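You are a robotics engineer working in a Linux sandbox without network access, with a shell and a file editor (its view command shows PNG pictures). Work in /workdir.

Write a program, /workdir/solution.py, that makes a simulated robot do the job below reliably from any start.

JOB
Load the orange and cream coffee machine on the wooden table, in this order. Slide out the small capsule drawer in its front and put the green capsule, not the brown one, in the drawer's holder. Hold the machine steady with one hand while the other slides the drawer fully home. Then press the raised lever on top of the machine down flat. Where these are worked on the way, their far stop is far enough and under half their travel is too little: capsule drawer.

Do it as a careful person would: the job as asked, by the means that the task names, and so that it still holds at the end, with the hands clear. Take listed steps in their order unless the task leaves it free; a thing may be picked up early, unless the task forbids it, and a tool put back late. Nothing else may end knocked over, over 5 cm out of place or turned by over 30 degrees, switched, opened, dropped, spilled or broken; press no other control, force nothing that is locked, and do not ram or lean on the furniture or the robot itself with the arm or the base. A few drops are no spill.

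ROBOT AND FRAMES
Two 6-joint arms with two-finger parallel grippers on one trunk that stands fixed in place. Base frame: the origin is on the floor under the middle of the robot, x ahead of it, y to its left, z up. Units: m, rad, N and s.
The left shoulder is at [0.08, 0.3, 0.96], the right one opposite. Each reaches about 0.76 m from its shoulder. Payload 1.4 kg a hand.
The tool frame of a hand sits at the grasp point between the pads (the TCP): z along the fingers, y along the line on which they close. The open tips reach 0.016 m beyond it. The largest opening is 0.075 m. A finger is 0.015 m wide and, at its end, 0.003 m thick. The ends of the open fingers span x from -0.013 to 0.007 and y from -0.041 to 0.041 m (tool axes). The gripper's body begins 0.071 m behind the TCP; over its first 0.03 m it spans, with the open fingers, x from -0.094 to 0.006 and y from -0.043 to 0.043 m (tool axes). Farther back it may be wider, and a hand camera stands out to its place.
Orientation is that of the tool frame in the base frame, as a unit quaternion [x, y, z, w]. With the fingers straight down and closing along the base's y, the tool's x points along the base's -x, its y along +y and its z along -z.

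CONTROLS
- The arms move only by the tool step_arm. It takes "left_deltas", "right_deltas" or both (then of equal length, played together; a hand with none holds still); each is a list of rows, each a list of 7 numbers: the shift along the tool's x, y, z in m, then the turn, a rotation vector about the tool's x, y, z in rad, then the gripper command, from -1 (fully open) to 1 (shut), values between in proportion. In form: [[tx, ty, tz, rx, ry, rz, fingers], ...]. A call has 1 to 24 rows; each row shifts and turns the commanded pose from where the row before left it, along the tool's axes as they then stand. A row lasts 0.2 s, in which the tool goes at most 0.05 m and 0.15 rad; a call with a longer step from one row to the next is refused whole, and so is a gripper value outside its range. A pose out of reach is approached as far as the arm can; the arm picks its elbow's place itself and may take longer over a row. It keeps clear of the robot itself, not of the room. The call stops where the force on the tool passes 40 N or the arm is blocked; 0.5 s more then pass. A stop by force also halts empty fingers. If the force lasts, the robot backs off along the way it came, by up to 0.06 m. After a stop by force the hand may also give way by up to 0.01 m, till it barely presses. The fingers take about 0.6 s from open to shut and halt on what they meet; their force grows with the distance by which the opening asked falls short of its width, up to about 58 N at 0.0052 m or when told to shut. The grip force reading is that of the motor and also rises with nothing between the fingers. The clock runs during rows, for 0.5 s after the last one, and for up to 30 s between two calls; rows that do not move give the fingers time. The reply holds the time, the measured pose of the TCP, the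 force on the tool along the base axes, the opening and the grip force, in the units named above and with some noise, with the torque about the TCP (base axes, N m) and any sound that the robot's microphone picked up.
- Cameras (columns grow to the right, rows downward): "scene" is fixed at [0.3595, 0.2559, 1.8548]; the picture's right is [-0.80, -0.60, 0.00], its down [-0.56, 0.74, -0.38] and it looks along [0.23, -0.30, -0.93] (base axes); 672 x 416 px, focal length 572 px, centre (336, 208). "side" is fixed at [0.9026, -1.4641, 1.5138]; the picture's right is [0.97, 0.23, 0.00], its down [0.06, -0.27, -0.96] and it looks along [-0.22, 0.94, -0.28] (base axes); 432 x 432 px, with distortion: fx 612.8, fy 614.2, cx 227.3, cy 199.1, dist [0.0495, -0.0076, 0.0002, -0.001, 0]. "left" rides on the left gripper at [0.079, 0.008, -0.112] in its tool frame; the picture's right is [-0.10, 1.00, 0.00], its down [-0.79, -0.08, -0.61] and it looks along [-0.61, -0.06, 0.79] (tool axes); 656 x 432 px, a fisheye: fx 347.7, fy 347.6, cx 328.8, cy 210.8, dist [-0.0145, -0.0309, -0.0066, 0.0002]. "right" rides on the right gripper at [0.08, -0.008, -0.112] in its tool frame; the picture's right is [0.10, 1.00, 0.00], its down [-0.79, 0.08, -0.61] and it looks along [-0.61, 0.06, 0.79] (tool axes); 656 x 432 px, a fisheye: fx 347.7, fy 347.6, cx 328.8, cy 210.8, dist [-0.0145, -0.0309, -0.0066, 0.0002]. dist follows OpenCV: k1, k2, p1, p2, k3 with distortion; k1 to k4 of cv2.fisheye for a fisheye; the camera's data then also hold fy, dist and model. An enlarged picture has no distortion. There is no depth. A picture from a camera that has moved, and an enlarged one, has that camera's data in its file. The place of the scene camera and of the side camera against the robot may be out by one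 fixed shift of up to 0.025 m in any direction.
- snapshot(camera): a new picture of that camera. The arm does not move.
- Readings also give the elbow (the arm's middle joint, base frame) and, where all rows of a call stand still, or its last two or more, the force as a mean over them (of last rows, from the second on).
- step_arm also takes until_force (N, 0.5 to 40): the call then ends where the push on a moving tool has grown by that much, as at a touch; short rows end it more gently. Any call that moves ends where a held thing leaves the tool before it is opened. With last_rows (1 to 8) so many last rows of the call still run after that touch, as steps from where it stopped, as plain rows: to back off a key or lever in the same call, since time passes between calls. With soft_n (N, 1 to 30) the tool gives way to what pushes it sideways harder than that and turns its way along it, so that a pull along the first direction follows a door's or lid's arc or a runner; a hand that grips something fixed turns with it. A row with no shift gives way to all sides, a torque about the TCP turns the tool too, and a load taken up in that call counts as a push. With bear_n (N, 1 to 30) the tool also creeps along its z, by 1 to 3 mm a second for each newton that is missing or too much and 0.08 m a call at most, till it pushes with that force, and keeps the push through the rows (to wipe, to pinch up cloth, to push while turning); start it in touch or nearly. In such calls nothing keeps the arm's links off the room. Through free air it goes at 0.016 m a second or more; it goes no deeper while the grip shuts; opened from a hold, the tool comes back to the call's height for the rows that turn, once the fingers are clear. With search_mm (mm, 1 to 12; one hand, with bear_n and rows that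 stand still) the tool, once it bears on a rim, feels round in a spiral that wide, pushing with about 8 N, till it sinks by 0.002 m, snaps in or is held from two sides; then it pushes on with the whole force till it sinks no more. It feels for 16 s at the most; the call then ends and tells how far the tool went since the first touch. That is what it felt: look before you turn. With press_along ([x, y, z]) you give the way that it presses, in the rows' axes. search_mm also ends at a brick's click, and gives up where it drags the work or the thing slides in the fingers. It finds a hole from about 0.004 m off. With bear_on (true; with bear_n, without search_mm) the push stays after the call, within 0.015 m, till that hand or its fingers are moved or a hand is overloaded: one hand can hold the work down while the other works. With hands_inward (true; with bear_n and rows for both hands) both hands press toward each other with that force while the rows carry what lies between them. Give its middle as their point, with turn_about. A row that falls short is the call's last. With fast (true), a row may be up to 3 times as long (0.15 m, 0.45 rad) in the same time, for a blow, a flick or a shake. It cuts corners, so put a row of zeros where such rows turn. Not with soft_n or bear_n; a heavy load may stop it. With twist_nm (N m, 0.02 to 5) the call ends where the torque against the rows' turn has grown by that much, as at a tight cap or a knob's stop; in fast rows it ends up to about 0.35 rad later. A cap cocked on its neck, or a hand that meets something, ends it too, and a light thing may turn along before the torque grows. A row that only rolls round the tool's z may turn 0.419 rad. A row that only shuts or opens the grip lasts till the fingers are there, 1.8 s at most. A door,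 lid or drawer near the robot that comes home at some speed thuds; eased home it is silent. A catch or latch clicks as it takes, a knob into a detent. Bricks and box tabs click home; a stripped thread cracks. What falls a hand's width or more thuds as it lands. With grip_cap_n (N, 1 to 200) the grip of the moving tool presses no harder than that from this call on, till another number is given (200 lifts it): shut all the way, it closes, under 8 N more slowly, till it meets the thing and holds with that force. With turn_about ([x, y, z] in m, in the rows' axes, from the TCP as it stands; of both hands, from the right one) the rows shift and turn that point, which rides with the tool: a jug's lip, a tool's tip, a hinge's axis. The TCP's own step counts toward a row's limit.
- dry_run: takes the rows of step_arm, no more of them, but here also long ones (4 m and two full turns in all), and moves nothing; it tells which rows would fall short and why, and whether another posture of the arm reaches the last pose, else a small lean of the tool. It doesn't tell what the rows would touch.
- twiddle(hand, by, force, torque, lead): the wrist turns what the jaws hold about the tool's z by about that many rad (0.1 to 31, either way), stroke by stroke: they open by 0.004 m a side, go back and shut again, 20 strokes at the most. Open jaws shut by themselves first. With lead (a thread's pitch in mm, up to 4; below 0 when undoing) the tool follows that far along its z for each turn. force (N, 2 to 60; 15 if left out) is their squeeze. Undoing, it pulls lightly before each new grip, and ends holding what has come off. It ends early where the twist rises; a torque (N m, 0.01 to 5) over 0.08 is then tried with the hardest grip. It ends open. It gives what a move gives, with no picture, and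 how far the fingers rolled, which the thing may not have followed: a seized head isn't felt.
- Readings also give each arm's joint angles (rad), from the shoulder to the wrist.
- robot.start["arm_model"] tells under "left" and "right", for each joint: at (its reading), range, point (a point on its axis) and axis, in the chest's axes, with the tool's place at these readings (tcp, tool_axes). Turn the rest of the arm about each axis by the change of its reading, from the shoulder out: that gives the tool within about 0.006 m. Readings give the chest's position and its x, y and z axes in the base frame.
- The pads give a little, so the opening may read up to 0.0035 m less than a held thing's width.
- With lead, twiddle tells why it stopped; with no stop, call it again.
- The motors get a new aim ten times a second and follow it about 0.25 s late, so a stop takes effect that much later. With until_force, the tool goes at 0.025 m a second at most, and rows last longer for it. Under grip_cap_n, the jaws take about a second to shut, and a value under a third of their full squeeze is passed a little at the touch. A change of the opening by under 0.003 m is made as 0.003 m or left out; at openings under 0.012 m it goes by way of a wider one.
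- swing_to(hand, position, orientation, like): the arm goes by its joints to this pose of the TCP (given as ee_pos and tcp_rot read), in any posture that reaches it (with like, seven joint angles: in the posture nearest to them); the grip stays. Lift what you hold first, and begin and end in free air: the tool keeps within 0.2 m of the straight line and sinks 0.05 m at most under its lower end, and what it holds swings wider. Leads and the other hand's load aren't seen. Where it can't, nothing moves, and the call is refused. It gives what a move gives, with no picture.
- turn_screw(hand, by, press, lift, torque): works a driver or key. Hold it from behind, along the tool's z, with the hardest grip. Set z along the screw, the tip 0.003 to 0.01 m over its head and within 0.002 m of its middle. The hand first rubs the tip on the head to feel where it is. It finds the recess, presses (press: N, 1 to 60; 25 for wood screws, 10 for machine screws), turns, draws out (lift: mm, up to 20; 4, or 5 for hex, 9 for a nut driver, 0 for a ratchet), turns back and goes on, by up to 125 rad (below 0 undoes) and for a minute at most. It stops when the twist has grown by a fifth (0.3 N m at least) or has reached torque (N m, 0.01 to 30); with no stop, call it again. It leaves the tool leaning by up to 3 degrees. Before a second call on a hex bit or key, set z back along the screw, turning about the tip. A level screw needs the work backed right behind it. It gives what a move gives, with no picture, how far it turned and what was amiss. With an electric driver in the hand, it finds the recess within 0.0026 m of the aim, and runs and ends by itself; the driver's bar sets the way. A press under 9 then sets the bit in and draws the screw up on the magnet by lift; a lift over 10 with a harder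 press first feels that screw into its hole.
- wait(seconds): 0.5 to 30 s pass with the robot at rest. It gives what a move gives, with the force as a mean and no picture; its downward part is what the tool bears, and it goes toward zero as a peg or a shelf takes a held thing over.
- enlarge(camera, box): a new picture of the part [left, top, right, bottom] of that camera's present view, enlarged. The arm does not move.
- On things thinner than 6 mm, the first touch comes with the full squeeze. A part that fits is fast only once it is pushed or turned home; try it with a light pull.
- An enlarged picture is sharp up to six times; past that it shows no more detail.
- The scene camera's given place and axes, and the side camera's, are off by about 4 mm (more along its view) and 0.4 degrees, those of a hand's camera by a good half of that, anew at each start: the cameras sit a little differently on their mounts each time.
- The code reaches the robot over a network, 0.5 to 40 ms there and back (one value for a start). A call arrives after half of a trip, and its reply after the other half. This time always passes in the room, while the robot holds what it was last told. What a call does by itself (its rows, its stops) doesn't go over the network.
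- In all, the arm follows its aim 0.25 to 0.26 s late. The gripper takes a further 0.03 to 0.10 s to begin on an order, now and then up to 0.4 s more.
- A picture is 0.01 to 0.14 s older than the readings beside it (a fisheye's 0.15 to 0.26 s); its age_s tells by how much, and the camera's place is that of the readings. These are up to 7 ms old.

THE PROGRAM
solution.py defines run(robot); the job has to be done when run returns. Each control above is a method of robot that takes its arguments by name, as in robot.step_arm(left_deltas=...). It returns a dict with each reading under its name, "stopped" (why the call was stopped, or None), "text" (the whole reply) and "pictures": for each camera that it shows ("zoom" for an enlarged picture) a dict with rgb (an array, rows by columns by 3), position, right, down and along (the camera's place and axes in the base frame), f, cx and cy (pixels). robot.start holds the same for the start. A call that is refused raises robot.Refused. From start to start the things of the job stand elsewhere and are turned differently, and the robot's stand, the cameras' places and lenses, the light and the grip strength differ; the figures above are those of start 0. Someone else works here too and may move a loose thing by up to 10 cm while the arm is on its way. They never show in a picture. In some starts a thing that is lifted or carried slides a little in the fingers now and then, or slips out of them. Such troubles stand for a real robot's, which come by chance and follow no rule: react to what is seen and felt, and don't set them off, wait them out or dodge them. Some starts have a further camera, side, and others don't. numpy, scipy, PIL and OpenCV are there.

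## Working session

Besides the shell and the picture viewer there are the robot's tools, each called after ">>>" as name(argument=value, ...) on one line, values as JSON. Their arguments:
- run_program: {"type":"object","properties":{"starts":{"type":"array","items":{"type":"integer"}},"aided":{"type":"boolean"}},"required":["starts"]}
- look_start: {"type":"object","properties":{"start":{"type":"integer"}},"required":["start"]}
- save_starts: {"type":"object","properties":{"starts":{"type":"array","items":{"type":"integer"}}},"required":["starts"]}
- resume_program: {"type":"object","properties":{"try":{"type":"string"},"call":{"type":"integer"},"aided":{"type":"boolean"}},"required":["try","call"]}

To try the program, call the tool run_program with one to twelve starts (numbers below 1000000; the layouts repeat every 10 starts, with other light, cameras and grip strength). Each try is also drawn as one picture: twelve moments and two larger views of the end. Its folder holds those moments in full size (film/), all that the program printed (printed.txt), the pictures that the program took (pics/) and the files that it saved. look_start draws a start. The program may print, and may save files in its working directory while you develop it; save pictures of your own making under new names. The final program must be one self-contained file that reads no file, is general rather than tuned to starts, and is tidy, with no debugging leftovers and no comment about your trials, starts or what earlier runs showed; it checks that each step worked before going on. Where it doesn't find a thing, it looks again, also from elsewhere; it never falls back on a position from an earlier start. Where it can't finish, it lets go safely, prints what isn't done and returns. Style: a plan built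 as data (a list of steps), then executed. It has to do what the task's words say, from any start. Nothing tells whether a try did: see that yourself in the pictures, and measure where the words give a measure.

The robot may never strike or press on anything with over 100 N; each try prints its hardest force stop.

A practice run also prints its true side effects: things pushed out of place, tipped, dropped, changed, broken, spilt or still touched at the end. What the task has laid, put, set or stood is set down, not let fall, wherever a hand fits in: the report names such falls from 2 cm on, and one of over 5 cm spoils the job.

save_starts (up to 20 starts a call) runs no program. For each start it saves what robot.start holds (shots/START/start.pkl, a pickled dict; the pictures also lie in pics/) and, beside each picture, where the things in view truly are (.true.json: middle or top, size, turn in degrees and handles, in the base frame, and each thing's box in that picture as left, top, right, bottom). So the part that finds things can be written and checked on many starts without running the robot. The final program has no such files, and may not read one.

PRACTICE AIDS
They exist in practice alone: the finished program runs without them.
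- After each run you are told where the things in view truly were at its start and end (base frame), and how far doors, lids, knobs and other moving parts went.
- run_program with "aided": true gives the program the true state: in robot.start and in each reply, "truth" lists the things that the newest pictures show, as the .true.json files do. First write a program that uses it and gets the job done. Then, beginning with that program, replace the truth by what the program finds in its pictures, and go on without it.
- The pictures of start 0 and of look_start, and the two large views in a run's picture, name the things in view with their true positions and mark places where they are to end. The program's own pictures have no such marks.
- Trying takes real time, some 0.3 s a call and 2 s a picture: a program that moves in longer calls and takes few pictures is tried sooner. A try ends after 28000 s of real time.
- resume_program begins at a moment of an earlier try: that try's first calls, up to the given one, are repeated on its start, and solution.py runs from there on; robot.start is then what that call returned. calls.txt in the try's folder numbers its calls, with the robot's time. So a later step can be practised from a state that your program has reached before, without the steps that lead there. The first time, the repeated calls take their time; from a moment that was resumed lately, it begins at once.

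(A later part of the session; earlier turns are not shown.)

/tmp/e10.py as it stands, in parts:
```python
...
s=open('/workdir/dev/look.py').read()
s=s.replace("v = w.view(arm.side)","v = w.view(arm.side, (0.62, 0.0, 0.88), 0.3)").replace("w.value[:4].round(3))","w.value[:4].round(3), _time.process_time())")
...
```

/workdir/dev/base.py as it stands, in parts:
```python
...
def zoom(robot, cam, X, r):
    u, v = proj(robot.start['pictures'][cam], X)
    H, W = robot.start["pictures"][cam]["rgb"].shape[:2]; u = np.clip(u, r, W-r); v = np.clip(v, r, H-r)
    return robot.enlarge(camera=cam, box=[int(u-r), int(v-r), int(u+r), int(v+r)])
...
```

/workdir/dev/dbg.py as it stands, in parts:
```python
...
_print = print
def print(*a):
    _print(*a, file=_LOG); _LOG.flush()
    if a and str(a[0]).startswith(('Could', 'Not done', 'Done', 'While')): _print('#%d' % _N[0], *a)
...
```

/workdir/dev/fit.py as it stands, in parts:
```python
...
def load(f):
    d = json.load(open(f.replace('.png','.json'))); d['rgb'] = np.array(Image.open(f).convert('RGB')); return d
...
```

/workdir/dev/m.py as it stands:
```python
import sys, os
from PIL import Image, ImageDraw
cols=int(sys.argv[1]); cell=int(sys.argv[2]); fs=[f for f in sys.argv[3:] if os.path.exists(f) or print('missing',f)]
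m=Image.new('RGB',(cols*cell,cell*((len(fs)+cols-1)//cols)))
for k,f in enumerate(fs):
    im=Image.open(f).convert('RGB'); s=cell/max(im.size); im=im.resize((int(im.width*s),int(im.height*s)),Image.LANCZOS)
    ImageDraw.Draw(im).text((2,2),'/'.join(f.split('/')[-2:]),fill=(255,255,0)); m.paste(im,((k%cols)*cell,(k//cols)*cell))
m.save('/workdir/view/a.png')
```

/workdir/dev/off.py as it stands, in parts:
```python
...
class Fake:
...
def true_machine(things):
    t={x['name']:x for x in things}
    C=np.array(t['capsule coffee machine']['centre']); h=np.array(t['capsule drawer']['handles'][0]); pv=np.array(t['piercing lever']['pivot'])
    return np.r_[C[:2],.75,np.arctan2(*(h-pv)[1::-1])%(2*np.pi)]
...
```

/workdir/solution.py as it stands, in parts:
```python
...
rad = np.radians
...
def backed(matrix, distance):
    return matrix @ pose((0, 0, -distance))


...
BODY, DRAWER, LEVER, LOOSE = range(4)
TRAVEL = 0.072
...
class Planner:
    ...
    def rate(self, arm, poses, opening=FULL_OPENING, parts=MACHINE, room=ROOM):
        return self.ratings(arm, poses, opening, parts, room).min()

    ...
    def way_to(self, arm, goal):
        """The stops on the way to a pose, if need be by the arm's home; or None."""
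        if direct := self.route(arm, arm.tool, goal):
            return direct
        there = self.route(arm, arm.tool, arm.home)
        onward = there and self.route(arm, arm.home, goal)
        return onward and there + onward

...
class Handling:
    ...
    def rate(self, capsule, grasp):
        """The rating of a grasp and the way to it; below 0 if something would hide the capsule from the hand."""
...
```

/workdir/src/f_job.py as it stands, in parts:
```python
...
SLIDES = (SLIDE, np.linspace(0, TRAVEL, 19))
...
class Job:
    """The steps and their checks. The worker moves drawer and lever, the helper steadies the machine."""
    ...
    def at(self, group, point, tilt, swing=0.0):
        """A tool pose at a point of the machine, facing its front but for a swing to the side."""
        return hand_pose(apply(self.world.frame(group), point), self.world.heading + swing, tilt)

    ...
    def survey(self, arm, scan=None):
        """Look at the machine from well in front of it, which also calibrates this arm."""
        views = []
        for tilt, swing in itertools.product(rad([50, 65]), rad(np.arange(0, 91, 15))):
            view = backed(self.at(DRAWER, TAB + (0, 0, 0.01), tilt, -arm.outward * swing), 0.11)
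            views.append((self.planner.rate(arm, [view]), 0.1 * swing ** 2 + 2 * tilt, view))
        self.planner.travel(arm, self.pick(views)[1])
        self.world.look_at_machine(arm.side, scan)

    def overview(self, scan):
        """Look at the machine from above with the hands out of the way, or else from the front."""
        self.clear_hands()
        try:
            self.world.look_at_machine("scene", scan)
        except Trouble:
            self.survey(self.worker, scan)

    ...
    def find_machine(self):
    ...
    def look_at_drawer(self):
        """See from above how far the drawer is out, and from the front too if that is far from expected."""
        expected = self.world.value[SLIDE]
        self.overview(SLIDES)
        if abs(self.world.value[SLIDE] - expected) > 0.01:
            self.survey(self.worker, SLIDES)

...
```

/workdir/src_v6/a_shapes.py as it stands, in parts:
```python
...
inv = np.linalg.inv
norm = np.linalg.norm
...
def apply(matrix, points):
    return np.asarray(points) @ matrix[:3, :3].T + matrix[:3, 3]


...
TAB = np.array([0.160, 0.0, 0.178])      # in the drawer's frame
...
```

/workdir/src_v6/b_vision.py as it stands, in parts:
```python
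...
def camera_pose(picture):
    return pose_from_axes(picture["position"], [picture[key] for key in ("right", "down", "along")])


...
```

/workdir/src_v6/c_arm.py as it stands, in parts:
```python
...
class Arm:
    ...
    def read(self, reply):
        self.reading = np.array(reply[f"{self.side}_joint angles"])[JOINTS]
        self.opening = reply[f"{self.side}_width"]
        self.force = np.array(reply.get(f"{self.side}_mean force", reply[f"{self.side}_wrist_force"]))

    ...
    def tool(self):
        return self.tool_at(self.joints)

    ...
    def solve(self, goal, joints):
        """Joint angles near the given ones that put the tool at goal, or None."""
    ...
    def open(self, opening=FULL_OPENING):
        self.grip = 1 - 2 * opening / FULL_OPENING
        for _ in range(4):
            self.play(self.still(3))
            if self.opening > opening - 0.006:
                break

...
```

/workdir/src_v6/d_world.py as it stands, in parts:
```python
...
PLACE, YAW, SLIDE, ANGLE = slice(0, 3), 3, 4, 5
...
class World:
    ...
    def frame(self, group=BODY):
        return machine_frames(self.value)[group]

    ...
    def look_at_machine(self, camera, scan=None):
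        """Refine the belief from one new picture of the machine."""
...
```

```bash
cd /workdir && nproc && cat runs/045_start1151/pics/$(ls runs/045_start1151/pics | grep zoom.json | tail -1) && cat > dev/front.py <<'E'
exec(open('/workdir/dev/off.py').read())
class R(Fake):
    def enlarge(s,camera,box): return {'pictures':{'zoom':s.q.pop(0)},'text':''}
def pic(f):
    p=json.load(open(f[:-3]+'json')); p['rgb']=np.array(Image.open(f).convert('RGB')); return p
def one(d):
    st=int(d.split('start')[1]); F=sorted(glob.glob(d+'/pics/*zoom.png')); r=R(st); j=Job(r); w=j.world
    out='%5d'%st
    r.q=[pic(F[0]),pic(F[1])]; w.find_machine('scene')
    for a in w.arms.values(): a.reading=a.solve(a.home,a.rest)
    r.q=[pic(F[2])]; w.look_at_machine('scene',SLIDES); out+=' scene0 %5.1f'%(1e3*w.value[SLIDE])
    r.q=[pic(F[-7])]
    try: w.look_at_machine('scene',SLIDES); out+=' scene1 %5.1f'%(1e3*w.value[SLIDE])
    except Trouble: out+=' scene1  fail'
    saved=w.value.copy(),w.spread.copy()
    for k in (3,6,-5):
        res=[]
        for side,a in w.arms.items():
            w.value,w.spread=saved[0].copy(),saved[1].copy(); p=pic(F[k]); keep=a.reading
            q=a.solve(camera_pose(p)@inv(a.mount),a.reading)
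            if q is None: continue
            a.reading=q; r.q=[p]; got=[]; acc=w.accept
            w.accept=lambda x,m:(got.append(x.matches),acc(x,m))[1]
            try: w.look_at_machine(side,SLIDES); res.append((got[-1],side[0],round(1e3*w.value[SLIDE],1)))
            except Trouble: res.append((0,side[0],None))
            del w.accept; a.reading=keep
        out+='  | '+' '.join('%s %s (%d)'%(s,v,m) for m,s,v in res).ljust(30)
    return out
if __name__=='__main__':
    from multiprocessing import Pool
    with Pool(4) as P:
        for o in P.imap(one,sorted(glob.glob('/workdir/runs/041_*')+glob.glob('/workdir/runs/045_*'))): print(o,flush=True)
E
OMP_NUM_THREADS=1 OPENBLAS_NUM_THREADS=1 timeout 560 python3 dev/front.py
```

```text
2
{"position": [0.3245, -0.1261, 1.0177], "right": [-0.4301, 0.8971, -0.1005], "down": [0.0314, 0.1261, 0.9915], "along": [0.9023, 0.4234, -0.0825], "f": 405.7, "cx": 329.8, "cy": 351.5, "age_s": 0.169}  802 scene0   0.3 scene1   0.3  | l 0.7 (125) r 0.5 (126)         | l 0.3 (135) r 0.2 (137)         | l 0.3 (137) r 0.0 (139)       
  810 scene0   1.6 scene1   1.4  | l 0.1 (129) r 0.2 (123)         | l 6.9 (116) r 7.6 (107)         | l 3.7 (115) r 3.8 (115)       
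  821 scene0  -1.0 scene1  -1.1  | l 1.2 (135) r 1.6 (124)         | l -0.2 (137) r -0.2 (128)       | r -0.8 (133)                  
  833 scene0  -0.0 scene1   0.1  | l 1.0 (135) r 0.8 (137)         | l -0.1 (123) r -0.1 (132)       | l -0.0 (136) r 0.3 (141)      
  844 scene0   0.2 scene1   0.3  | l -0.4 (104) r -1.2 (114)       | r 0.2 (138)                     | r -0.5 (136)                  
  855 scene0   0.2 scene1   0.1  | l 0.5 (125) r 0.4 (122)         | l 0.5 (139) r 0.7 (127)         | l 0.3 (143) r 0.1 (131)       
  866 scene0   0.0 scene1  -0.2  | l 0.1 (118) r 0.2 (124)         | l 3.9 (114) r 4.3 (117)         | l 5.1 (118) r 5.0 (119)       
  877 scene0  -0.3 scene1  -0.5  | l 1.1 (111) r 1.0 (114)         | l 4.3 (129) r 4.2 (131)         | l 2.5 (131) r 2.8 (129)       
  888 scene0   0.7 scene1   0.7  | l 0.3 (148) r 0.4 (147)         | l 4.9 (121)                     | l 4.1 (117)                   
  899 scene0   0.3 scene1   0.3  | l 0.8 (135) r 1.6 (139)         | l -0.0 (144) r -0.1 (138)       | l 1.0 (149) r 1.1 (144)       
  922 scene0   0.6 scene1   0.4  | l 0.5 (134) r 0.6 (136)         | l 4.7 (115) r 4.6 (114)         | l 4.3 (121) r 3.8 (119)       
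  937 scene0   0.3 scene1   0.2  | l 0.1 (151) r -0.0 (150)        | l 4.0 (122) r 4.3 (123)         | l 3.3 (126) r 0.8 (130)       
 1040 scene0   6.2 scene1  fail  | l -0.1 (129) r 0.4 (121)        | l 0.6 (148) r 2.9 (118)         | l 4.4 (95)                    
 1151 scene0  -1.5 scene1  -1.0  | l 1.7 (108) r -0.2 (113)        | l 0.3 (134) r 0.1 (130)         | r -0.4 (129)                  
 1262 scene0   0.3 scene1   0.4  | l -0.2 (124) r -0.0 (127)       | l 0.7 (128) r 0.8 (129)         | l 0.7 (134) r 0.7 (121)       
 1373 scene0   0.3 scene1   0.4  | l 1.6 (128) r 1.6 (128)         | l 0.0 (114) r 0.0 (123)         | l 3.0 (135) r 1.7 (131)       
 1484 scene0  -0.1 scene1  -0.0  | l -1.0 (105) r -0.9 (112)       | r 0.8 (141)                     | r 0.3 (138)                   
 1595 scene0  -0.8 scene1  -0.9  | l 0.0 (134) r 0.2 (137)         | l 0.5 (128) r 0.6 (125)         | l 0.4 (125) r 0.5 (128)       
 1606 scene0  -0.0 scene1  -0.2  | l 0.5 (109) r 0.3 (118)         | l 0.5 (127) r 0.4 (128)         | l 1.5 (130) r 1.0 (135)       
 1717 scene0   0.8 scene1   0.7  | l -0.1 (144) r -0.1 (148)       | l 1.7 (126) r 1.2 (126)         | l 2.6 (125) r 2.4 (126)       
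 1828 scene0   0.2 scene1   0.0  | l -0.3 (130) r 0.1 (135)        | l 0.6 (127)                     | l 0.9 (125)                   
 1939 scene0   0.4 scene1   0.2  | l 0.6 (132) r 0.3 (123)         | l 0.0 (134) r 0.2 (141)         | l 0.2 (130) r 0.2 (130)       
 2043 scene0   0.1 scene1   0.5  | l -0.3 (133) r -0.1 (126)       | l 2.5 (126) r 2.7 (131)         | l 1.5 (126) r 1.4 (130)       
 2156 scene0   0.0 scene1   0.3  | l -0.4 (105) r -0.1 (103)       | l 0.5 (133) r 0.2 (131)         | l 0.2 (139) r -0.1 (135)      
```

```bash
cd /workdir && cat > dev/front2.py <<'E'
exec(open('/workdir/dev/front.py').read().split('def one')[0])
def one(d):
    st=int(d.split('start')[1]); F=sorted(glob.glob(d+'/pics/*zoom.png')); r=R(st); j=Job(r); w=j.world
    r.q=[pic(F[0]),pic(F[1])]; w.find_machine('scene'); out=[]
    for a in w.arms.values(): a.reading=a.solve(a.home,a.rest)
    saved=w.value.copy(),w.spread.copy()
    for k in (3,6,-5,-1):
        if st==1040 and k<0: continue
        res=[]; p=pic(F[k])
        for side,a in w.arms.items():
            w.value,w.spread=saved[0].copy(),saved[1].copy(); keep=a.reading
            if k==-1: w.value[ANGLE]=0
            q=a.solve(camera_pose(p)@inv(a.mount),a.reading)
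            if q is None: continue
            a.reading=q; r.q=[p]; got=[]; acc=w.accept
            w.accept=lambda x,m:(got.append(x.matches),acc(x,m))[1]
            try:
                w.look_at_machine(side,SLIDES); e=apply(inv(w.frame()),a.tool@a.mount[:,3] if 0 else (a.tool@a.mount)[:3,3])-TAB
                res.append((got[-1],round(abs(np.degrees(np.arctan2(e[1],e[0])))),round(np.degrees(np.arctan2(e[2],norm(e[:2])))),round(1e3*w.value[SLIDE],1),st,k))
            except Trouble: pass
            del w.accept; a.reading=keep
        if res: out.append(max(res)[1:])
    return out
if __name__=='__main__':
    from multiprocessing import Pool
    with Pool(2) as P: A=sum(P.map(one,sorted(glob.glob('/workdir/runs/041_*')+glob.glob('/workdir/runs/045_*'))),[])
    A=np.array(sorted(A),float)
    for lo,hi in ((0,5),(5,10),(10,20),(20,30),(30,45),(45,90)):
        s=A[(A[:,0]>=lo)&(A[:,0]<hi)]
        if len(s): print('azimuth %d-%d n=%d elevations %s  errors'%(lo,hi,len(s),sorted(set((s[:,1]/5).round().astype(int)*5))),np.sort(s[:,2]))
E
OMP_NUM_THREADS=1 OPENBLAS_NUM_THREADS=1 timeout 570 python3 dev/front2.py | sed 's/np.int64//g'
```

```text
azimuth 0-5 n=76 elevations [(20), (25)]  errors [-0.7 -0.5 -0.3 -0.2 -0.2 -0.2 -0.1 -0.  -0.  -0.   0.1  0.2  0.2  0.3  0.3  0.3  0.4  0.4  0.4  0.4  0.4  0.4  0.5  0.5  0.5  0.5  0.6  0.6  0.6  0.6  0.7  0.7  0.8  0.8  0.9  0.9  1.   1.   1.
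  1.   1.1  1.2  1.2  1.3  1.5  1.6  1.7  1.8  1.9  1.9  2.2  2.3  2.3  2.3  2.4  2.7  2.8  2.9  2.9  3.2  3.4  3.4  3.6  3.6  3.7  3.9  4.1  4.1  4.2  4.2  4.5  4.9  5.   5.1  5.4  6.4]
azimuth 5-10 n=3 elevations [(20), (25)]  errors [0.8 0.8 7. ]
azimuth 10-20 n=8 elevations [(20), (25)]  errors [-0.1 -0.1 -0.1  0.2  0.2  0.2  0.2  1.3]
azimuth 20-30 n=4 elevations [(25)]  errors [-0.1  0.2  0.3  0.9]
azimuth 30-45 n=1 elevations [(25)]  errors [-0.3]
azimuth 45-90 n=2 elevations [(20), (25)]  errors [-1.1 -1.1]
```

```bash
cd /workdir && python3 - <<'E'
p='src/f_job.py'; s=open(p).read()
def rep(old,new):
    global s
    assert s.count(old)==1, old; s=s.replace(old,new)
rep('''        """Look at the machine from well in front of it, which also calibrates this arm."""
        views = []
        for tilt, swing in itertools.product(rad([50, 65]), rad(np.arange(0, 91, 15))):
''','''        """Look at the machine from well in front of it, which also calibrates this arm.

        How far the drawer is out shows poorly head-on, so that is looked at from the side.
        """
        views, least_swing = [], 30 if scan is SLIDES else 0
        for tilt, swing in itertools.product(rad([50, 65]), rad(np.arange(least_swing, 91, 15))):
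''')
rep('''        """See from above how far the drawer is out, and from the front too if that is far from expected."""''',
    '''        """See from above how far the drawer is out, and with a hand too if that is not as expected."""''')
rep("abs(self.world.value[SLIDE] - expected) > 0.01:","abs(self.world.value[SLIDE] - expected) > 0.003:")
open(p,'w').write(s)
E
sh dev/mk.sh && cp solution.py final_v5.py && diff final_v4.py final_v5.py
cat > dev/obl.py <<'E'
exec(open('/workdir/dev/off.py').read())
for st in range(10):
    r=Fake(st); j=Job(r); w=j.world; w.value[:4]=true_machine(r.things); row=[]
    for a in w.arms.values(): a.reading=a.solve(a.home,a.rest)
    for s in (0,TRAVEL):
        w.value[SLIDE]=s
        for a in w.arms.values():
            V=[(j.planner.rate(a,[v])-.1*sw**2-2*t,j.planner.rate(a,[v]),np.degrees(sw),v) for t,sw in itertools.product(rad([50,65]),rad(np.arange(30,91,15))) for v in [backed(j.at(DRAWER,TAB+(0,0,.01),t,-a.outward*sw),.11)]]
            b=max(V,key=lambda x:x[0]); row.append('%s %.2f@%.0f %s'%(a.side[0],b[1],b[2],'ok' if j.planner.way_to(a,b[3]) else 'NO WAY'))
    print(st,row)
E
python3 dev/obl.py
cat > dev/always.py <<'E'

# development only: always take the second look, and report both readings
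def _look(self):
    self.overview(SLIDES); above = self.world.value[SLIDE]
    self.survey(self.worker, SLIDES)
    _print('above %.1f side %.1f' % (1e3 * above, 1e3 * self.world.value[SLIDE]))
Job.look_at_drawer = _look
E
sh dev/mk.sh dev/dbg.py dev/always.py
```

```text
1137,1139c1137,1142
<         """Look at the machine from well in front of it, which also calibrates this arm."""
<         views = []
<         for tilt, swing in itertools.product(rad([50, 65]), rad(np.arange(0, 91, 15))):
---
>         """Look at the machine from well in front of it, which also calibrates this arm.
> 
>         How far the drawer is out shows poorly head-on, so that is looked at from the side.
>         """
>         views, least_swing = [], 30 if scan is SLIDES else 0
>         for tilt, swing in itertools.product(rad([50, 65]), rad(np.arange(least_swing, 91, 15))):
1221c1224
<         """See from above how far the drawer is out, and from the front too if that is far from expected."""
---
>         """See from above how far the drawer is out, and with a hand too if that is not as expected."""
1224c1227
<         if abs(self.world.value[SLIDE] - expected) > 0.01:
---
>         if abs(self.world.value[SLIDE] - expected) > 0.003:
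0 ['l 1.00@30 ok', 'r 1.00@30 ok', 'l 1.00@30 ok', 'r 1.00@30 ok']
1 ['l 1.00@30 ok', 'r 1.00@30 ok', 'l 1.00@30 ok', 'r 1.00@30 ok']
2 ['l 1.00@30 ok', 'r 1.00@30 ok', 'l 1.00@30 ok', 'r 1.00@30 ok']
3 ['l 1.00@30 ok', 'r 1.00@30 ok', 'l 1.00@30 ok', 'r 1.00@30 ok']
4 ['l 1.00@45 ok', 'r 1.00@30 ok', 'l 1.00@60 ok', 'r 1.00@30 ok']
5 ['l 1.00@30 ok', 'r 1.00@30 ok', 'l 1.00@30 ok', 'r 1.00@30 ok']
6 ['l 1.00@30 ok', 'r 1.00@30 ok', 'l 1.00@30 ok', 'r 1.00@30 ok']
7 ['l 1.00@30 ok', 'r 1.00@30 ok', 'l 1.00@30 ok', 'r 1.00@30 ok']
8 ['l 1.00@30 ok', 'r 1.00@30 ok', 'l 1.00@30 ok', 'r 1.00@30 ok']
9 ['l 1.00@30 ok', 'r 1.00@30 ok', 'l 1.00@30 ok', 'r 1.00@30 ok']
```

>>> run_program(starts=[1040,810,866,888,922,937], aided=true)

```text
start 1040: the program ran to its end; ended at 272 s after 157 calls; force stops 0; side effects: none; picture: runs/051_start1040/film.png
truly, at the start (base frame, m): capsule drawer middle [0.576, 0.042, 0.924], slid to 0.0 (shut 0.0, open 0.072); coffee capsule middle [0.506, -0.181, 0.764], turned -28.0 degrees; capsule holder top [0.599, 0.037, 0.924], turned -103.0 degrees; capsule coffee machine middle [0.687, 0.017, 0.871], turned -103.0 degrees; piercing lever middle [0.66, 0.023, 1.079], turned to 54.3 degrees (shut 0.0, open 55.0); crumb of crust middle [0.428, 0.244, 0.753], turned -46.0 degrees; crumb of crust middle [0.405, 0.228, 0.751], turned 22.0 degrees; crumb of crust middle [0.45, 0.224, 0.752], turned -113.0 degrees; crumb of crust middle [0.475, 0.24, 0.752], turned 180.0 degrees; coffee capsule middle [0.5, -0.24, 0.764], turned -180.0 degrees; napkin middle [0.477, 0.387, 0.751], its own corners [[0.62, 0.525, 0.751], [0.36, 0.532, 0.753], [0.345, 0.266, 0.751], [0.605, 0.259, 0.752]], 100% lying open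; short coffee button middle [0.606, 0.075, 0.995], slid to -0.0 (shut 0.0, open 0.002); mandarin middle [0.708, 0.27, 0.779], turned 180.0 degrees; long coffee button middle [0.588, -0.001, 0.995], slid to -0.0 (shut 0.0, open 0.002); fruit bowl middle [0.75, 0.27, 0.779], turned -180.0 degrees; mandarin middle [0.763, 0.242, 0.778], turned 180.0 degrees
truly, at the end (base frame, m): capsule drawer middle [0.575, 0.041, 0.924], slid to 0.0 (shut 0.0, open 0.072); coffee capsule middle [0.601, 0.036, 0.939], turned 25.0 degrees; capsule holder top [0.599, 0.036, 0.924], turned -103.0 degrees; capsule coffee machine middle [0.687, 0.016, 0.871], turned -103.0 degrees; piercing lever middle [0.621, 0.031, 1.004], turned to 0.8 degrees (shut 0.0, open 55.0); napkin middle [0.477, 0.387, 0.751], its own corners [[0.62, 0.525, 0.751], [0.36, 0.532, 0.753], [0.345, 0.266, 0.751], [0.605, 0.259, 0.752]], 100% lying open; crumb of crust middle [0.428, 0.244, 0.753], turned -46.0 degrees; crumb of crust middle [0.405, 0.228, 0.751], turned 22.0 degrees; crumb of crust middle [0.475, 0.24, 0.752], turned 180.0 degrees; coffee capsule middle [0.5, -0.24, 0.764], turned -180.0 degrees; short coffee button middle [0.605, 0.074, 0.995], slid to -0.0 (shut 0.0, open 0.002); mandarin middle [0.708, 0.27, 0.779], turned 180.0 degrees
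truly, parts that move: capsule drawer slides from 0 (shut) to 72 (open) mm: 0 at the start, 0 to 62.4 on the way, 0 at the end; piercing lever turns from 0 (shut) to 55 (open) degrees: 54.3 at the start, 0.8 to 54.4 on the way, 0.8 at the end; short coffee button slides from 0 (shut) to 2 (open) mm: -0 at the start, -0 to -0 on the way, -0 at the end; long coffee button slides from 0 (shut) to 2 (open) mm: -0 at the start, -0 to -0 on the way, -0 at the end
above 6.2 side 11.1
above 60.4 side 65.2
above 6.2 side -0.3
#157 Done: the capsule is in, the drawer is home and the lever is flat.

start 810: the program ran to its end; ended at 314 s after 180 calls; force stops 0; side effects: none; picture: runs/051_start810/film.png
truly, at the start (base frame, m): capsule drawer middle [0.576, 0.042, 0.924], slid to 0.0 (shut 0.0, open 0.072); coffee capsule middle [0.506, -0.181, 0.764], turned -28.0 degrees; capsule holder top [0.599, 0.037, 0.924], turned -103.0 degrees; capsule coffee machine middle [0.687, 0.017, 0.871], turned -103.0 degrees; piercing lever middle [0.66, 0.023, 1.079], turned to 54.3 degrees (shut 0.0, open 55.0); crumb of crust middle [0.428, 0.244, 0.753], turned -46.0 degrees; crumb of crust middle [0.405, 0.228, 0.751], turned 22.0 degrees; crumb of crust middle [0.45, 0.224, 0.752], turned -113.0 degrees; crumb of crust middle [0.475, 0.24, 0.752], turned 180.0 degrees; coffee capsule middle [0.5, -0.24, 0.764], turned -180.0 degrees; napkin middle [0.477, 0.387, 0.751], its own corners [[0.62, 0.525, 0.751], [0.36, 0.532, 0.753], [0.345, 0.266, 0.751], [0.605, 0.259, 0.752]], 100% lying open; short coffee button middle [0.606, 0.075, 0.995], slid to -0.0 (shut 0.0, open 0.002); mandarin middle [0.708, 0.27, 0.779], turned 180.0 degrees; fruit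 bowl middle [0.75, 0.27, 0.779], turned -180.0 degrees; long coffee button middle [0.588, -0.001, 0.995], slid to -0.0 (shut 0.0, open 0.002); mandarin middle [0.763, 0.242, 0.778], turned 180.0 degrees
truly, at the end (base frame, m): capsule drawer middle [0.576, 0.042, 0.924], slid to 0.0 (shut 0.0, open 0.072); coffee capsule middle [0.597, 0.033, 0.939], turned 11.0 degrees; capsule holder top [0.599, 0.036, 0.924], turned -103.0 degrees; capsule coffee machine middle [0.687, 0.016, 0.871], turned -103.0 degrees; piercing lever middle [0.621, 0.031, 1.003], turned to 0.6 degrees (shut 0.0, open 55.0); napkin middle [0.477, 0.387, 0.751], its own corners [[0.62, 0.525, 0.751], [0.36, 0.532, 0.753], [0.345, 0.266, 0.751], [0.605, 0.259, 0.752]], 100% lying open; crumb of crust middle [0.428, 0.244, 0.753], turned -46.0 degrees; crumb of crust middle [0.405, 0.228, 0.751], turned 22.0 degrees; coffee capsule middle [0.5, -0.24, 0.764], turned -180.0 degrees; short coffee button middle [0.605, 0.075, 0.995], slid to -0.0 (shut 0.0, open 0.002)
truly, parts that move: capsule drawer slides from 0 (shut) to 72 (open) mm: 0 at the start, 0 to 71.6 on the way, 0 at the end; piercing lever turns from 0 (shut) to 55 (open) degrees: 54.3 at the start, 0.6 to 54.4 on the way, 0.6 at the end; short coffee button slides from 0 (shut) to 2 (open) mm: -0 at the start, -0 to -0 on the way, -0 at the end; long coffee button slides from 0 (shut) to 2 (open) mm: -0 at the start, -0 to -0 on the way, -0 at the end
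above 1.4 side 1.9
above 69.0 side 71.7
#89 Could not hold the machine steady: the right camera does not show the machine as expected.
above 69.2 side 73.8
above 1.8 side -0.9
#180 Done: the capsule is in, the drawer is home and the lever is flat.

start 866: the program ran to its end; ended at 283 s after 157 calls; force stops 0; side effects: none; picture: runs/051_start866/film.png
truly, at the start (base frame, m): capsule drawer middle [0.528, -0.011, 0.924], slid to 0.0001 (shut 0.0, open 0.072); coffee capsule middle [0.459, -0.163, 0.764], turned -139.0 degrees; capsule holder top [0.551, -0.003, 0.924], turned -72.0 degrees; capsule coffee machine middle [0.637, 0.025, 0.871], turned -72.0 degrees; piercing lever middle [0.611, 0.016, 1.079], turned to 54.3 degrees (shut 0.0, open 55.0); coffee capsule middle [0.45, -0.24, 0.764], turned -180.0 degrees; crumb of crust middle [0.378, 0.244, 0.753], turned -46.0 degrees; crumb of crust middle [0.425, 0.24, 0.752], turned 180.0 degrees; crumb of crust middle [0.4, 0.224, 0.752], turned -113.0 degrees; crumb of crust middle [0.355, 0.228, 0.751], turned 22.0 degrees; napkin middle [0.427, 0.387, 0.751], its own corners [[0.57, 0.525, 0.751], [0.31, 0.532, 0.753], [0.295, 0.266, 0.751], [0.555, 0.259, 0.752]], 100% lying open; mandarin middle [0.658, 0.27, 0.779], turned 180.0 degrees; short coffee button middle [0.537, 0.033, 0.995], slid to -0.0 (shut 0.0, open 0.002); fruit bowl middle [0.7, 0.27, 0.779], turned -180.0 degrees; long coffee button middle [0.561, -0.041, 0.995], slid to -0.0 (shut 0.0, open 0.002); mandarin middle [0.713, 0.242, 0.778], turned 180.0 degrees
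truly, at the end (base frame, m): capsule drawer middle [0.528, -0.01, 0.924], slid to 0.0 (shut 0.0, open 0.072); coffee capsule middle [0.548, -0.005, 0.939], turned -170.0 degrees; capsule holder top [0.551, -0.003, 0.924], turned -72.0 degrees; capsule coffee machine middle [0.637, 0.025, 0.871], turned -72.0 degrees; piercing lever middle [0.573, 0.004, 1.003], turned to 0.2 degrees (shut 0.0, open 55.0); napkin middle [0.427, 0.387, 0.751], its own corners [[0.57, 0.525, 0.751], [0.31, 0.532, 0.753], [0.295, 0.266, 0.751], [0.555, 0.259, 0.752]], 100% lying open; crumb of crust middle [0.378, 0.244, 0.753], turned -46.0 degrees; coffee capsule middle [0.45, -0.24, 0.764], turned -180.0 degrees; crumb of crust middle [0.355, 0.228, 0.751], turned 22.0 degrees; crumb of crust middle [0.4, 0.224, 0.752], turned -113.0 degrees; crumb of crust middle [0.425, 0.24, 0.752], turned 180.0 degrees; long coffee button middle [0.561, -0.041, 0.995], slid to -0.0 (shut 0.0, open 0.002); short coffee button middle [0.537, 0.034, 0.995], slid to -0.0 (shut 0.0, open 0.002); mandarin middle [0.658, 0.27, 0.779], turned 180.0 degrees
truly, parts that move: capsule drawer slides from 0 (shut) to 72 (open) mm: 0.1 at the start, 0 to 57.2 on the way, 0 at the end; piercing lever turns from 0 (shut) to 55 (open) degrees: 54.3 at the start, 0.2 to 54.4 on the way, 0.2 at the end; short coffee button slides from 0 (shut) to 2 (open) mm: -0 at the start, -0 to -0 on the way, -0 at the end; long coffee button slides from 0 (shut) to 2 (open) mm: -0 at the start, -0 to -0 on the way, -0 at the end
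above 0.0 side 13.0
above 58.1 side 64.9
above -0.2 side 1.5
#157 Done: the capsule is in, the drawer is home and the lever is flat.

start 888: the program ran to its end; ended at 325 s after 192 calls; force stops 0; side effects: none; picture: runs/051_start888/film.png
truly, at the start (base frame, m): capsule drawer middle [0.552, -0.026, 0.924], slid to 0.0001 (shut 0.0, open 0.072); coffee capsule middle [0.404, -0.208, 0.764], turned 95.0 degrees; capsule holder top [0.572, -0.039, 0.924], turned -124.0 degrees; capsule coffee machine middle [0.647, -0.09, 0.871], turned -124.0 degrees; piercing lever middle [0.624, -0.075, 1.079], turned to 54.3 degrees (shut 0.0, open 55.0); coffee capsule middle [0.4, -0.29, 0.764], turned -180.0 degrees; napkin middle [0.377, 0.337, 0.751], its own corners [[0.52, 0.475, 0.751], [0.26, 0.482, 0.753], [0.245, 0.216, 0.751], [0.505, 0.209, 0.752]], 100% lying open; crumb of crust middle [0.375, 0.19, 0.752], turned 180.0 degrees; crumb of crust middle [0.328, 0.194, 0.753], turned -46.0 degrees; crumb of crust middle [0.35, 0.174, 0.752], turned -113.0 degrees; crumb of crust middle [0.305, 0.178, 0.751], turned 22.0 degrees; mandarin middle [0.608, 0.22, 0.779], turned 180.0 degrees; fruit bowl middle [0.65, 0.22, 0.779], turned -180.0 degrees; long coffee button middle [0.548, -0.07, 0.995], slid to -0.0 (shut 0.0, open 0.002); mandarin middle [0.672, 0.249, 0.779], turned -179.0 degrees; baguette middle [0.65, 0.43, 0.776], turned 180.0 degrees
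truly, at the end (base frame, m): capsule drawer middle [0.552, -0.026, 0.924], slid to 0.0 (shut 0.0, open 0.072); coffee capsule middle [0.569, -0.036, 0.939], turned -149.0 degrees; capsule holder top [0.572, -0.039, 0.924], turned -124.0 degrees; capsule coffee machine middle [0.646, -0.09, 0.871], turned -124.0 degrees; piercing lever middle [0.591, -0.052, 1.003], turned to 0.8 degrees (shut 0.0, open 55.0); napkin middle [0.377, 0.337, 0.751], its own corners [[0.52, 0.475, 0.751], [0.26, 0.482, 0.753], [0.245, 0.216, 0.751], [0.505, 0.209, 0.752]], 100% lying open; coffee capsule middle [0.4, -0.29, 0.764], turned -180.0 degrees; crumb of crust middle [0.328, 0.194, 0.753], turned -46.0 degrees; crumb of crust middle [0.375, 0.19, 0.752], turned 180.0 degrees; crumb of crust middle [0.305, 0.178, 0.751], turned 22.0 degrees; crumb of crust middle [0.35, 0.174, 0.752], turned -113.0 degrees; long coffee button middle [0.548, -0.07, 0.995], slid to -0.0 (shut 0.0, open 0.002); mandarin middle [0.608, 0.22, 0.779], turned 180.0 degrees; baguette middle [0.65, 0.43, 0.776], turned 180.0 degrees; fruit bowl middle [0.65, 0.22, 0.779], turned -180.0 degrees; mandarin middle [0.672, 0.249, 0.779], turned -179.0 degrees
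truly, parts that move: capsule drawer slides from 0 (shut) to 72 (open) mm: 0.1 at the start, 0 to 71.1 on the way, 0 at the end; piercing lever turns from 0 (shut) to 55 (open) degrees: 54.3 at the start, 0.8 to 54.4 on the way, 0.8 at the end; long coffee button slides from 0 (shut) to 2 (open) mm: -0 at the start, -0 to -0 on the way, -0 at the end; short coffee button slides from 0 (shut) to 2 (open) mm: -0 at the start, -0 to -0 on the way, -0 at the end
above 0.6 side 6.1
above 69.5 side 72.3
above 0.7 side 0.1
#192 Done: the capsule is in, the drawer is home and the lever is flat.

start 922: the program ran to its end; ended at 274 s after 159 calls; force stops 0; side effects: none; picture: runs/051_start922/film.png
truly, at the start (base frame, m): capsule drawer middle [0.488, 0.03, 0.924], slid to 0.0001 (shut 0.0, open 0.072); coffee capsule middle [0.355, -0.065, 0.764], turned -158.0 degrees; capsule holder top [0.511, 0.03, 0.924], turned -90.0 degrees; capsule coffee machine middle [0.602, 0.03, 0.871], turned -90.0 degrees; piercing lever middle [0.575, 0.03, 1.079], turned to 54.4 degrees (shut 0.0, open 55.0); coffee capsule middle [0.35, -0.24, 0.764], turned -180.0 degrees; crumb of crust middle [0.325, 0.24, 0.752], turned 180.0 degrees; napkin middle [0.327, 0.387, 0.751], its own corners [[0.47, 0.525, 0.751], [0.21, 0.532, 0.753], [0.195, 0.266, 0.751], [0.455, 0.259, 0.752]], 100% lying open; crumb of crust middle [0.3, 0.224, 0.752], turned -113.0 degrees; crumb of crust middle [0.278, 0.244, 0.753], turned -46.0 degrees; mandarin middle [0.558, 0.27, 0.779], turned 180.0 degrees; crumb of crust middle [0.255, 0.228, 0.751], turned 22.0 degrees; fruit bowl middle [0.6, 0.27, 0.779], turned -180.0 degrees; mandarin middle [0.613, 0.242,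 0.778], turned 180.0 degrees; mandarin middle [0.622, 0.299, 0.779], turned -179.0 degrees; short coffee button middle [0.51, 0.069, 0.995], slid to -0.0 (shut 0.0, open 0.002)
truly, at the end (base frame, m): capsule drawer middle [0.488, 0.03, 0.924], slid to 0.0 (shut 0.0, open 0.072); coffee capsule middle [0.508, 0.028, 0.939], turned 152.0 degrees; capsule holder top [0.512, 0.03, 0.924], turned -90.0 degrees; capsule coffee machine middle [0.602, 0.03, 0.871], turned -90.0 degrees; piercing lever middle [0.535, 0.03, 1.003], turned to 0.4 degrees (shut 0.0, open 55.0); napkin middle [0.327, 0.387, 0.751], its own corners [[0.47, 0.525, 0.751], [0.21, 0.532, 0.753], [0.195, 0.266, 0.751], [0.455, 0.259, 0.752]], 100% lying open; coffee capsule middle [0.35, -0.24, 0.764], turned -180.0 degrees; crumb of crust middle [0.278, 0.244, 0.753], turned -46.0 degrees; crumb of crust middle [0.325, 0.24, 0.752], turned 180.0 degrees; crumb of crust middle [0.3, 0.224, 0.752], turned -113.0 degrees; crumb of crust middle [0.255, 0.228, 0.751], turned 22.0 degrees; mandarin middle [0.558, 0.27, 0.779], turned 180.0 degrees; short coffee button middle [0.51, 0.069, 0.995], slid to -0.0 (shut 0.0, open 0.002); baguette middle [0.6, 0.48, 0.776], turned 180.0 degrees; fruit bowl middle [0.6, 0.27, 0.779], turned -180.0 degrees; mandarin middle [0.622, 0.299, 0.779], turned -179.0 degrees
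truly, parts that move: capsule drawer slides from 0 (shut) to 72 (open) mm: 0.1 at the start, 0 to 70.9 on the way, 0 at the end; piercing lever turns from 0 (shut) to 55 (open) degrees: 54.4 at the start, 0.4 to 54.5 on the way, 0.4 at the end; short coffee button slides from 0 (shut) to 2 (open) mm: -0 at the start, -0 to -0 on the way, -0 at the end; long coffee button slides from 0 (shut) to 2 (open) mm: -0 at the start, -0 to -0 on the way, -0 at the end
above 0.6 side -1.1
above 69.8 side 69.4
above 0.5 side -1.2
#159 Done: the capsule is in, the drawer is home and the lever is flat.

start 937: the program ran to its end; ended at 260 s after 160 calls; force stops 0; side effects: none; picture: runs/051_start937/film.png
truly, at the start (base frame, m): capsule drawer middle [0.506, 0.04, 0.924], slid to 0.0 (shut 0.0, open 0.072); coffee capsule middle [0.381, -0.09, 0.764], turned -112.0 degrees; capsule holder top [0.528, 0.032, 0.924], turned -109.0 degrees; capsule coffee machine middle [0.614, 0.003, 0.871], turned -109.0 degrees; piercing lever middle [0.588, 0.012, 1.079], turned to 54.3 degrees (shut 0.0, open 55.0); coffee capsule middle [0.4, -0.24, 0.764], turned -180.0 degrees; crumb of crust middle [0.375, 0.24, 0.752], turned 180.0 degrees; napkin middle [0.377, 0.387, 0.751], its own corners [[0.52, 0.525, 0.751], [0.26, 0.532, 0.753], [0.245, 0.266, 0.751], [0.505, 0.259, 0.752]], 100% lying open; crumb of crust middle [0.328, 0.244, 0.753], turned -46.0 degrees; crumb of crust middle [0.35, 0.224, 0.752], turned -113.0 degrees; crumb of crust middle [0.305, 0.228, 0.751], turned 22.0 degrees; mandarin middle [0.608, 0.27, 0.779], turned 180.0 degrees; fruit bowl middle [0.65, 0.27, 0.779], turned -180.0 degrees; mandarin middle [0.663, 0.242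, 0.778], turned 180.0 degrees; short coffee button middle [0.539, 0.07, 0.995], slid to -0.0 (shut 0.0, open 0.002); mandarin middle [0.672, 0.299, 0.779], turned -179.0 degrees
truly, at the end (base frame, m): capsule drawer middle [0.506, 0.04, 0.924], slid to 0.0 (shut 0.0, open 0.072); coffee capsule middle [0.527, 0.034, 0.939], turned -78.0 degrees; capsule holder top [0.528, 0.033, 0.924], turned -109.0 degrees; capsule coffee machine middle [0.614, 0.003, 0.871], turned -109.0 degrees; piercing lever middle [0.55, 0.025, 1.003], turned to 0.5 degrees (shut 0.0, open 55.0); napkin middle [0.377, 0.387, 0.751], its own corners [[0.52, 0.525, 0.751], [0.26, 0.532, 0.753], [0.245, 0.266, 0.751], [0.505, 0.259, 0.752]], 100% lying open; coffee capsule middle [0.4, -0.24, 0.764], turned -180.0 degrees; crumb of crust middle [0.328, 0.244, 0.753], turned -46.0 degrees; crumb of crust middle [0.375, 0.24, 0.752], turned 180.0 degrees; crumb of crust middle [0.305, 0.228, 0.751], turned 22.0 degrees; crumb of crust middle [0.35, 0.224, 0.752], turned -113.0 degrees; mandarin middle [0.608, 0.27, 0.779], turned 180.0 degrees; short coffee button middle [0.539, 0.07, 0.995], slid to -0.0 (shut 0.0, open 0.002); baguette middle [0.65, 0.48, 0.776], turned 180.0 degrees; long coffee button middle [0.514, -0.004, 0.995], slid to -0.0 (shut 0.0, open 0.002); fruit bowl middle [0.65, 0.27, 0.779], turned -180.0 degrees
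truly, parts that move: capsule drawer slides from 0 (shut) to 72 (open) mm: 0 at the start, 0 to 70.2 on the way, 0 at the end; piercing lever turns from 0 (shut) to 55 (open) degrees: 54.3 at the start, 0.5 to 54.5 on the way, 0.5 at the end; short coffee button slides from 0 (shut) to 2 (open) mm: -0 at the start, -0 to -0 on the way, -0 at the end; long coffee button slides from 0 (shut) to 2 (open) mm: -0 at the start, -0 to -0 on the way, -0 at the end
above 0.3 side 4.5
above 68.4 side 69.7
above 0.1 side -0.2
#160 Done: the capsule is in, the drawer is home and the lever is flat.
```

```bash
cd /workdir && cp final_v5.py solution.py
```

```text
(no output)
```

```bash
cd /workdir && cp final_v4.py solution.py; for s in 866 1040 888 937; do echo == $s; head -16 runs/051_start$s/log.txt | cut -c1-150 | tail -9; done; echo == 810; grep -n -B12 -A3 "^Could" runs/051_start810/log.txt | cut -c1-170; echo == 888; grep "^>\|^!!\|grasp" runs/051_start888/log.txt | cut -c1-70 | tr '\n' ';'; ls runs/051_start866 | grep '^v' | head -20
```

```text
== 866
> clear_hands
  #3 t3.4 l n7  uvz [ 211.3 -454.7  231.7] F(uvz) [-1.4  1.4  1.7] w 0.0749  
  #4 t5.4 r n7  uvz [454.5 279.9 230.6] F(uvz) [-2.7  0.2  2.2] w 0.0749  
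  #5 pic scene
     machine fit n 142 share 0.81 s 0.0000 lev 54.4 corr [0.  0.2 0.6]
> survey right 
  #6 t9.1 r n13  uvz [233.3  38.1 260.4] F(uvz) [ 3.7  0.3 -1.6] w 0.0749  
  #7 pic right
     machine fit n 68 share 0.39 s 0.0010 lev 54.4 corr [ 0.4 10.5 -1.1]
== 1040
> clear_hands
  #3 t3.2 l n7  uvz [ 461.3 -253.1  239.8] F(uvz) [ 0.5  1.4 -1.6] w 0.0749  
  #4 t5.2 r n7  uvz [284.2 497.6 241. ] F(uvz) [-3.9 -1.   3.2] w 0.0749  
  #5 pic scene
     machine fit n 109 share 0.75 s 0.0062 lev 54.9 corr [-0.2  0.  -0.2]
> survey left 
  #6 t8.7 l n12  uvz [235.7 -43.1 258.7] F(uvz) [ 5.3  0.3 -3. ] w 0.0749  
  #7 pic left
     machine fit n 77 share 0.42 s 0.0018 lev 54.9 corr [ 11.9 -30.9 -16.4]
== 888
> clear_hands
  #3 t3.3 l n7  uvz [ 566.1 -199.2  236.5] F(uvz) [-1.7 -1.4  1.4] w 0.0750  
  #4 t5.3 r n7  uvz [131.3 438.2 236.1] F(uvz) [-0.9 -1.   3.3] w 0.0750  
  #5 pic scene
     machine fit n 128 share 0.88 s 0.0006 lev 54.1 corr [ 0.4 -0.1  0.3]
> survey left 
  #6 t9.1 l n14  uvz [231.9 -40.3 263.6] F(uvz) [ 5.3  1.5 -2.3] w 0.0750  
  #7 pic left
     machine fit n 86 share 0.50 s 0.0069 lev 54.2 corr [ 6.  -7.8 -0.5]
== 937
> clear_hands
  #3 t3.3 l n7  uvz [ 421.3 -269.8  238.8] F(uvz) [-2.  -1.   2.1] w 0.0751  
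  #4 t5.3 r n7  uvz [175.4 462.  238.8] F(uvz) [-3.4 -0.4  2.5] w 0.0751  
  #5 pic scene
     machine fit n 119 share 0.73 s 0.0003 lev 54.4 corr [-0. -0.  0.]
> survey left 
  #6 t8.6 l n12  uvz [234.3 -42.  259.4] F(uvz) [ 1.4 -0.2  0.7] w 0.0751  
  #7 pic left
     machine fit n 94 share 0.57 s 0.0049 lev 54.4 corr [11.6  0.6  2.7]
== 810
150-  #83 pic right
151-     machine fit n 122 share 0.73 s 0.0717 lev 54.9 corr [ 6.9 -6.4  1.4]
152-  #84 t138.4 r n2 {'grip_cap_n': 35} uvz [322.1  15.5 260.4] F(uvz) [ 0.3  3.7 -1.3] w 0.0000  
153-  #85 t139.3 r n2 {'grip_cap_n': 35} uvz [322.1  15.5 260.4] F(uvz) [ 0.3  2.9 -0.7] w 0.0000  
154-  #86 t142.7 r n12  uvz [ 43.7 120.7 296. ] F(uvz) [ 8.3  1.8 -2.2] w 0.0000   err [ -4  -8  50 -50  -6  14]
155-  #87 pic right
156-     machine fit n 133 share 0.51 s 0.0701 lev 54.9 corr [0.5 2.5 0.8]
157-     machine REfit n 147 share 0.56 s 0.0699 lev 54.9 corr [0.4 2.3 0.6]
158-  #88 t145.6 r n4  uvz [ 44.5  59.9 275.9] F(uvz) [13.5  4.4 -2.3] w 0.0000  
159-  #89 pic right
160-     machine fit n 74 share 0.35 s 0.0700 lev 54.9 corr [ 0.3  3.9 -0.4]
161-!! hold_machine the right camera does not show the machine as expected
162:Could not hold the machine steady: the right camera does not show the machine as expected.
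163-> let_go
164-  #90 t148.1 l n2  uvz [ 432.  -273.3  243.2] F(uvz) [ 1.7  0.8 -2.7] w 0.0750  
165-  #91 t149.1 r n2  uvz [ 44.1  61.1 276.3] F(uvz) [-0.2  0.8 -0.9] w 0.0000  
== 888
> find_machine;> overview ;> clear_hands;> survey left ;> hold_machine;> survey right;> open_drawer;> grip_tab;> survey left;> slide  ;> slide  ;> leave_tab;> release_machine;> overview ;> clear_hands;> survey left ;> find_capsule;> clear_hands;> take_capsule;     grasp left heading -57 (0) tilt 45 lean 45 cpu 1 clutter [[0.39, ;> survey left;     grasp left heading -54 (0) tilt 45 lean 44 cpu 0 clutter [[0.39, ;     grasp right heading -82 (0) tilt -35 lean -37 cpu 5 clutter [[0.3;> survey right;> set_down;> find_capsule;> clear_hands;     grasp left heading -93 (0) tilt 45 lean 45 cpu 1 clutter [[0.39, ;> survey left;> set_capsule;> survey left;> hold_machine;> survey right;> shut_drawer;> grip_tab;> survey left;> slide  ;> slide  ;> leave_tab;> release_machine;> overview ;> clear_hands;> survey left ;> press_lever;> grip_knob;> overview ;> clear_hands;> survey left ;> overview ;> clear_hands;> survey left ;> clear_hands;v002_m.jpg
v005_m.jpg
v007_m.jpg
v010_m.jpg
v014_m.jpg
v016_m.jpg
v021_m.jpg
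v023_m.jpg
v029_m.jpg
v032_m.jpg
v040_m.jpg
v042_m.jpg
v045_c.jpg
v047_m.jpg
v050_c.jpg
v052_c.jpg
v054_c.jpg
v059_c.jpg
v060_c.jpg
v062_c.jpg
```

```bash
cd /workdir && python3 dev/m.py 3 520 runs/051_start866/v007_m.jpg runs/051_start1040/v007_m.jpg runs/051_start888/v007_m.jpg runs/051_start937/v007_m.jpg runs/051_start866/v042_m.jpg runs/051_start810/v089_m.jpg; for s in 866 1040; do sed -n 15,22p runs/051_start$s/log.txt | cut -c1-120; done
```

```text
  #7 pic right
     machine fit n 68 share 0.39 s 0.0010 lev 54.4 corr [ 0.4 10.5 -1.1]
     machine REfit n 81 share 0.47 s 0.0130 lev 54.4 corr [13.2 10.9 -0.3]
> hold_machine
  #8 t15.5 r n12  uvz [456.  279.2 239.6] F(uvz) [-5.2  1.2  3.2] w 0.0749  
> survey left
  #9 t19.4 l n16  uvz [263.4 -21.7 256.9] F(uvz) [ 0.9 -6.1 -1.8] w 0.0749  
  #10 pic left
  #7 pic left
     machine fit n 77 share 0.42 s 0.0018 lev 54.9 corr [ 11.9 -30.9 -16.4]
     machine REfit n 90 share 0.49 s 0.0111 lev 54.9 corr [  9.8 -22.2 -20. ]
> hold_machine
  #8 t15.1 l n12  uvz [ 460.  -259.8  246.5] F(uvz) [-1.8  0.1  0.6] w 0.0749  
> survey right
  #9 t19.3 r n17  uvz [261.9  15.9 256.9] F(uvz) [ 3.4 10.1 -5.1] w 0.0749  
  #10 pic right
```

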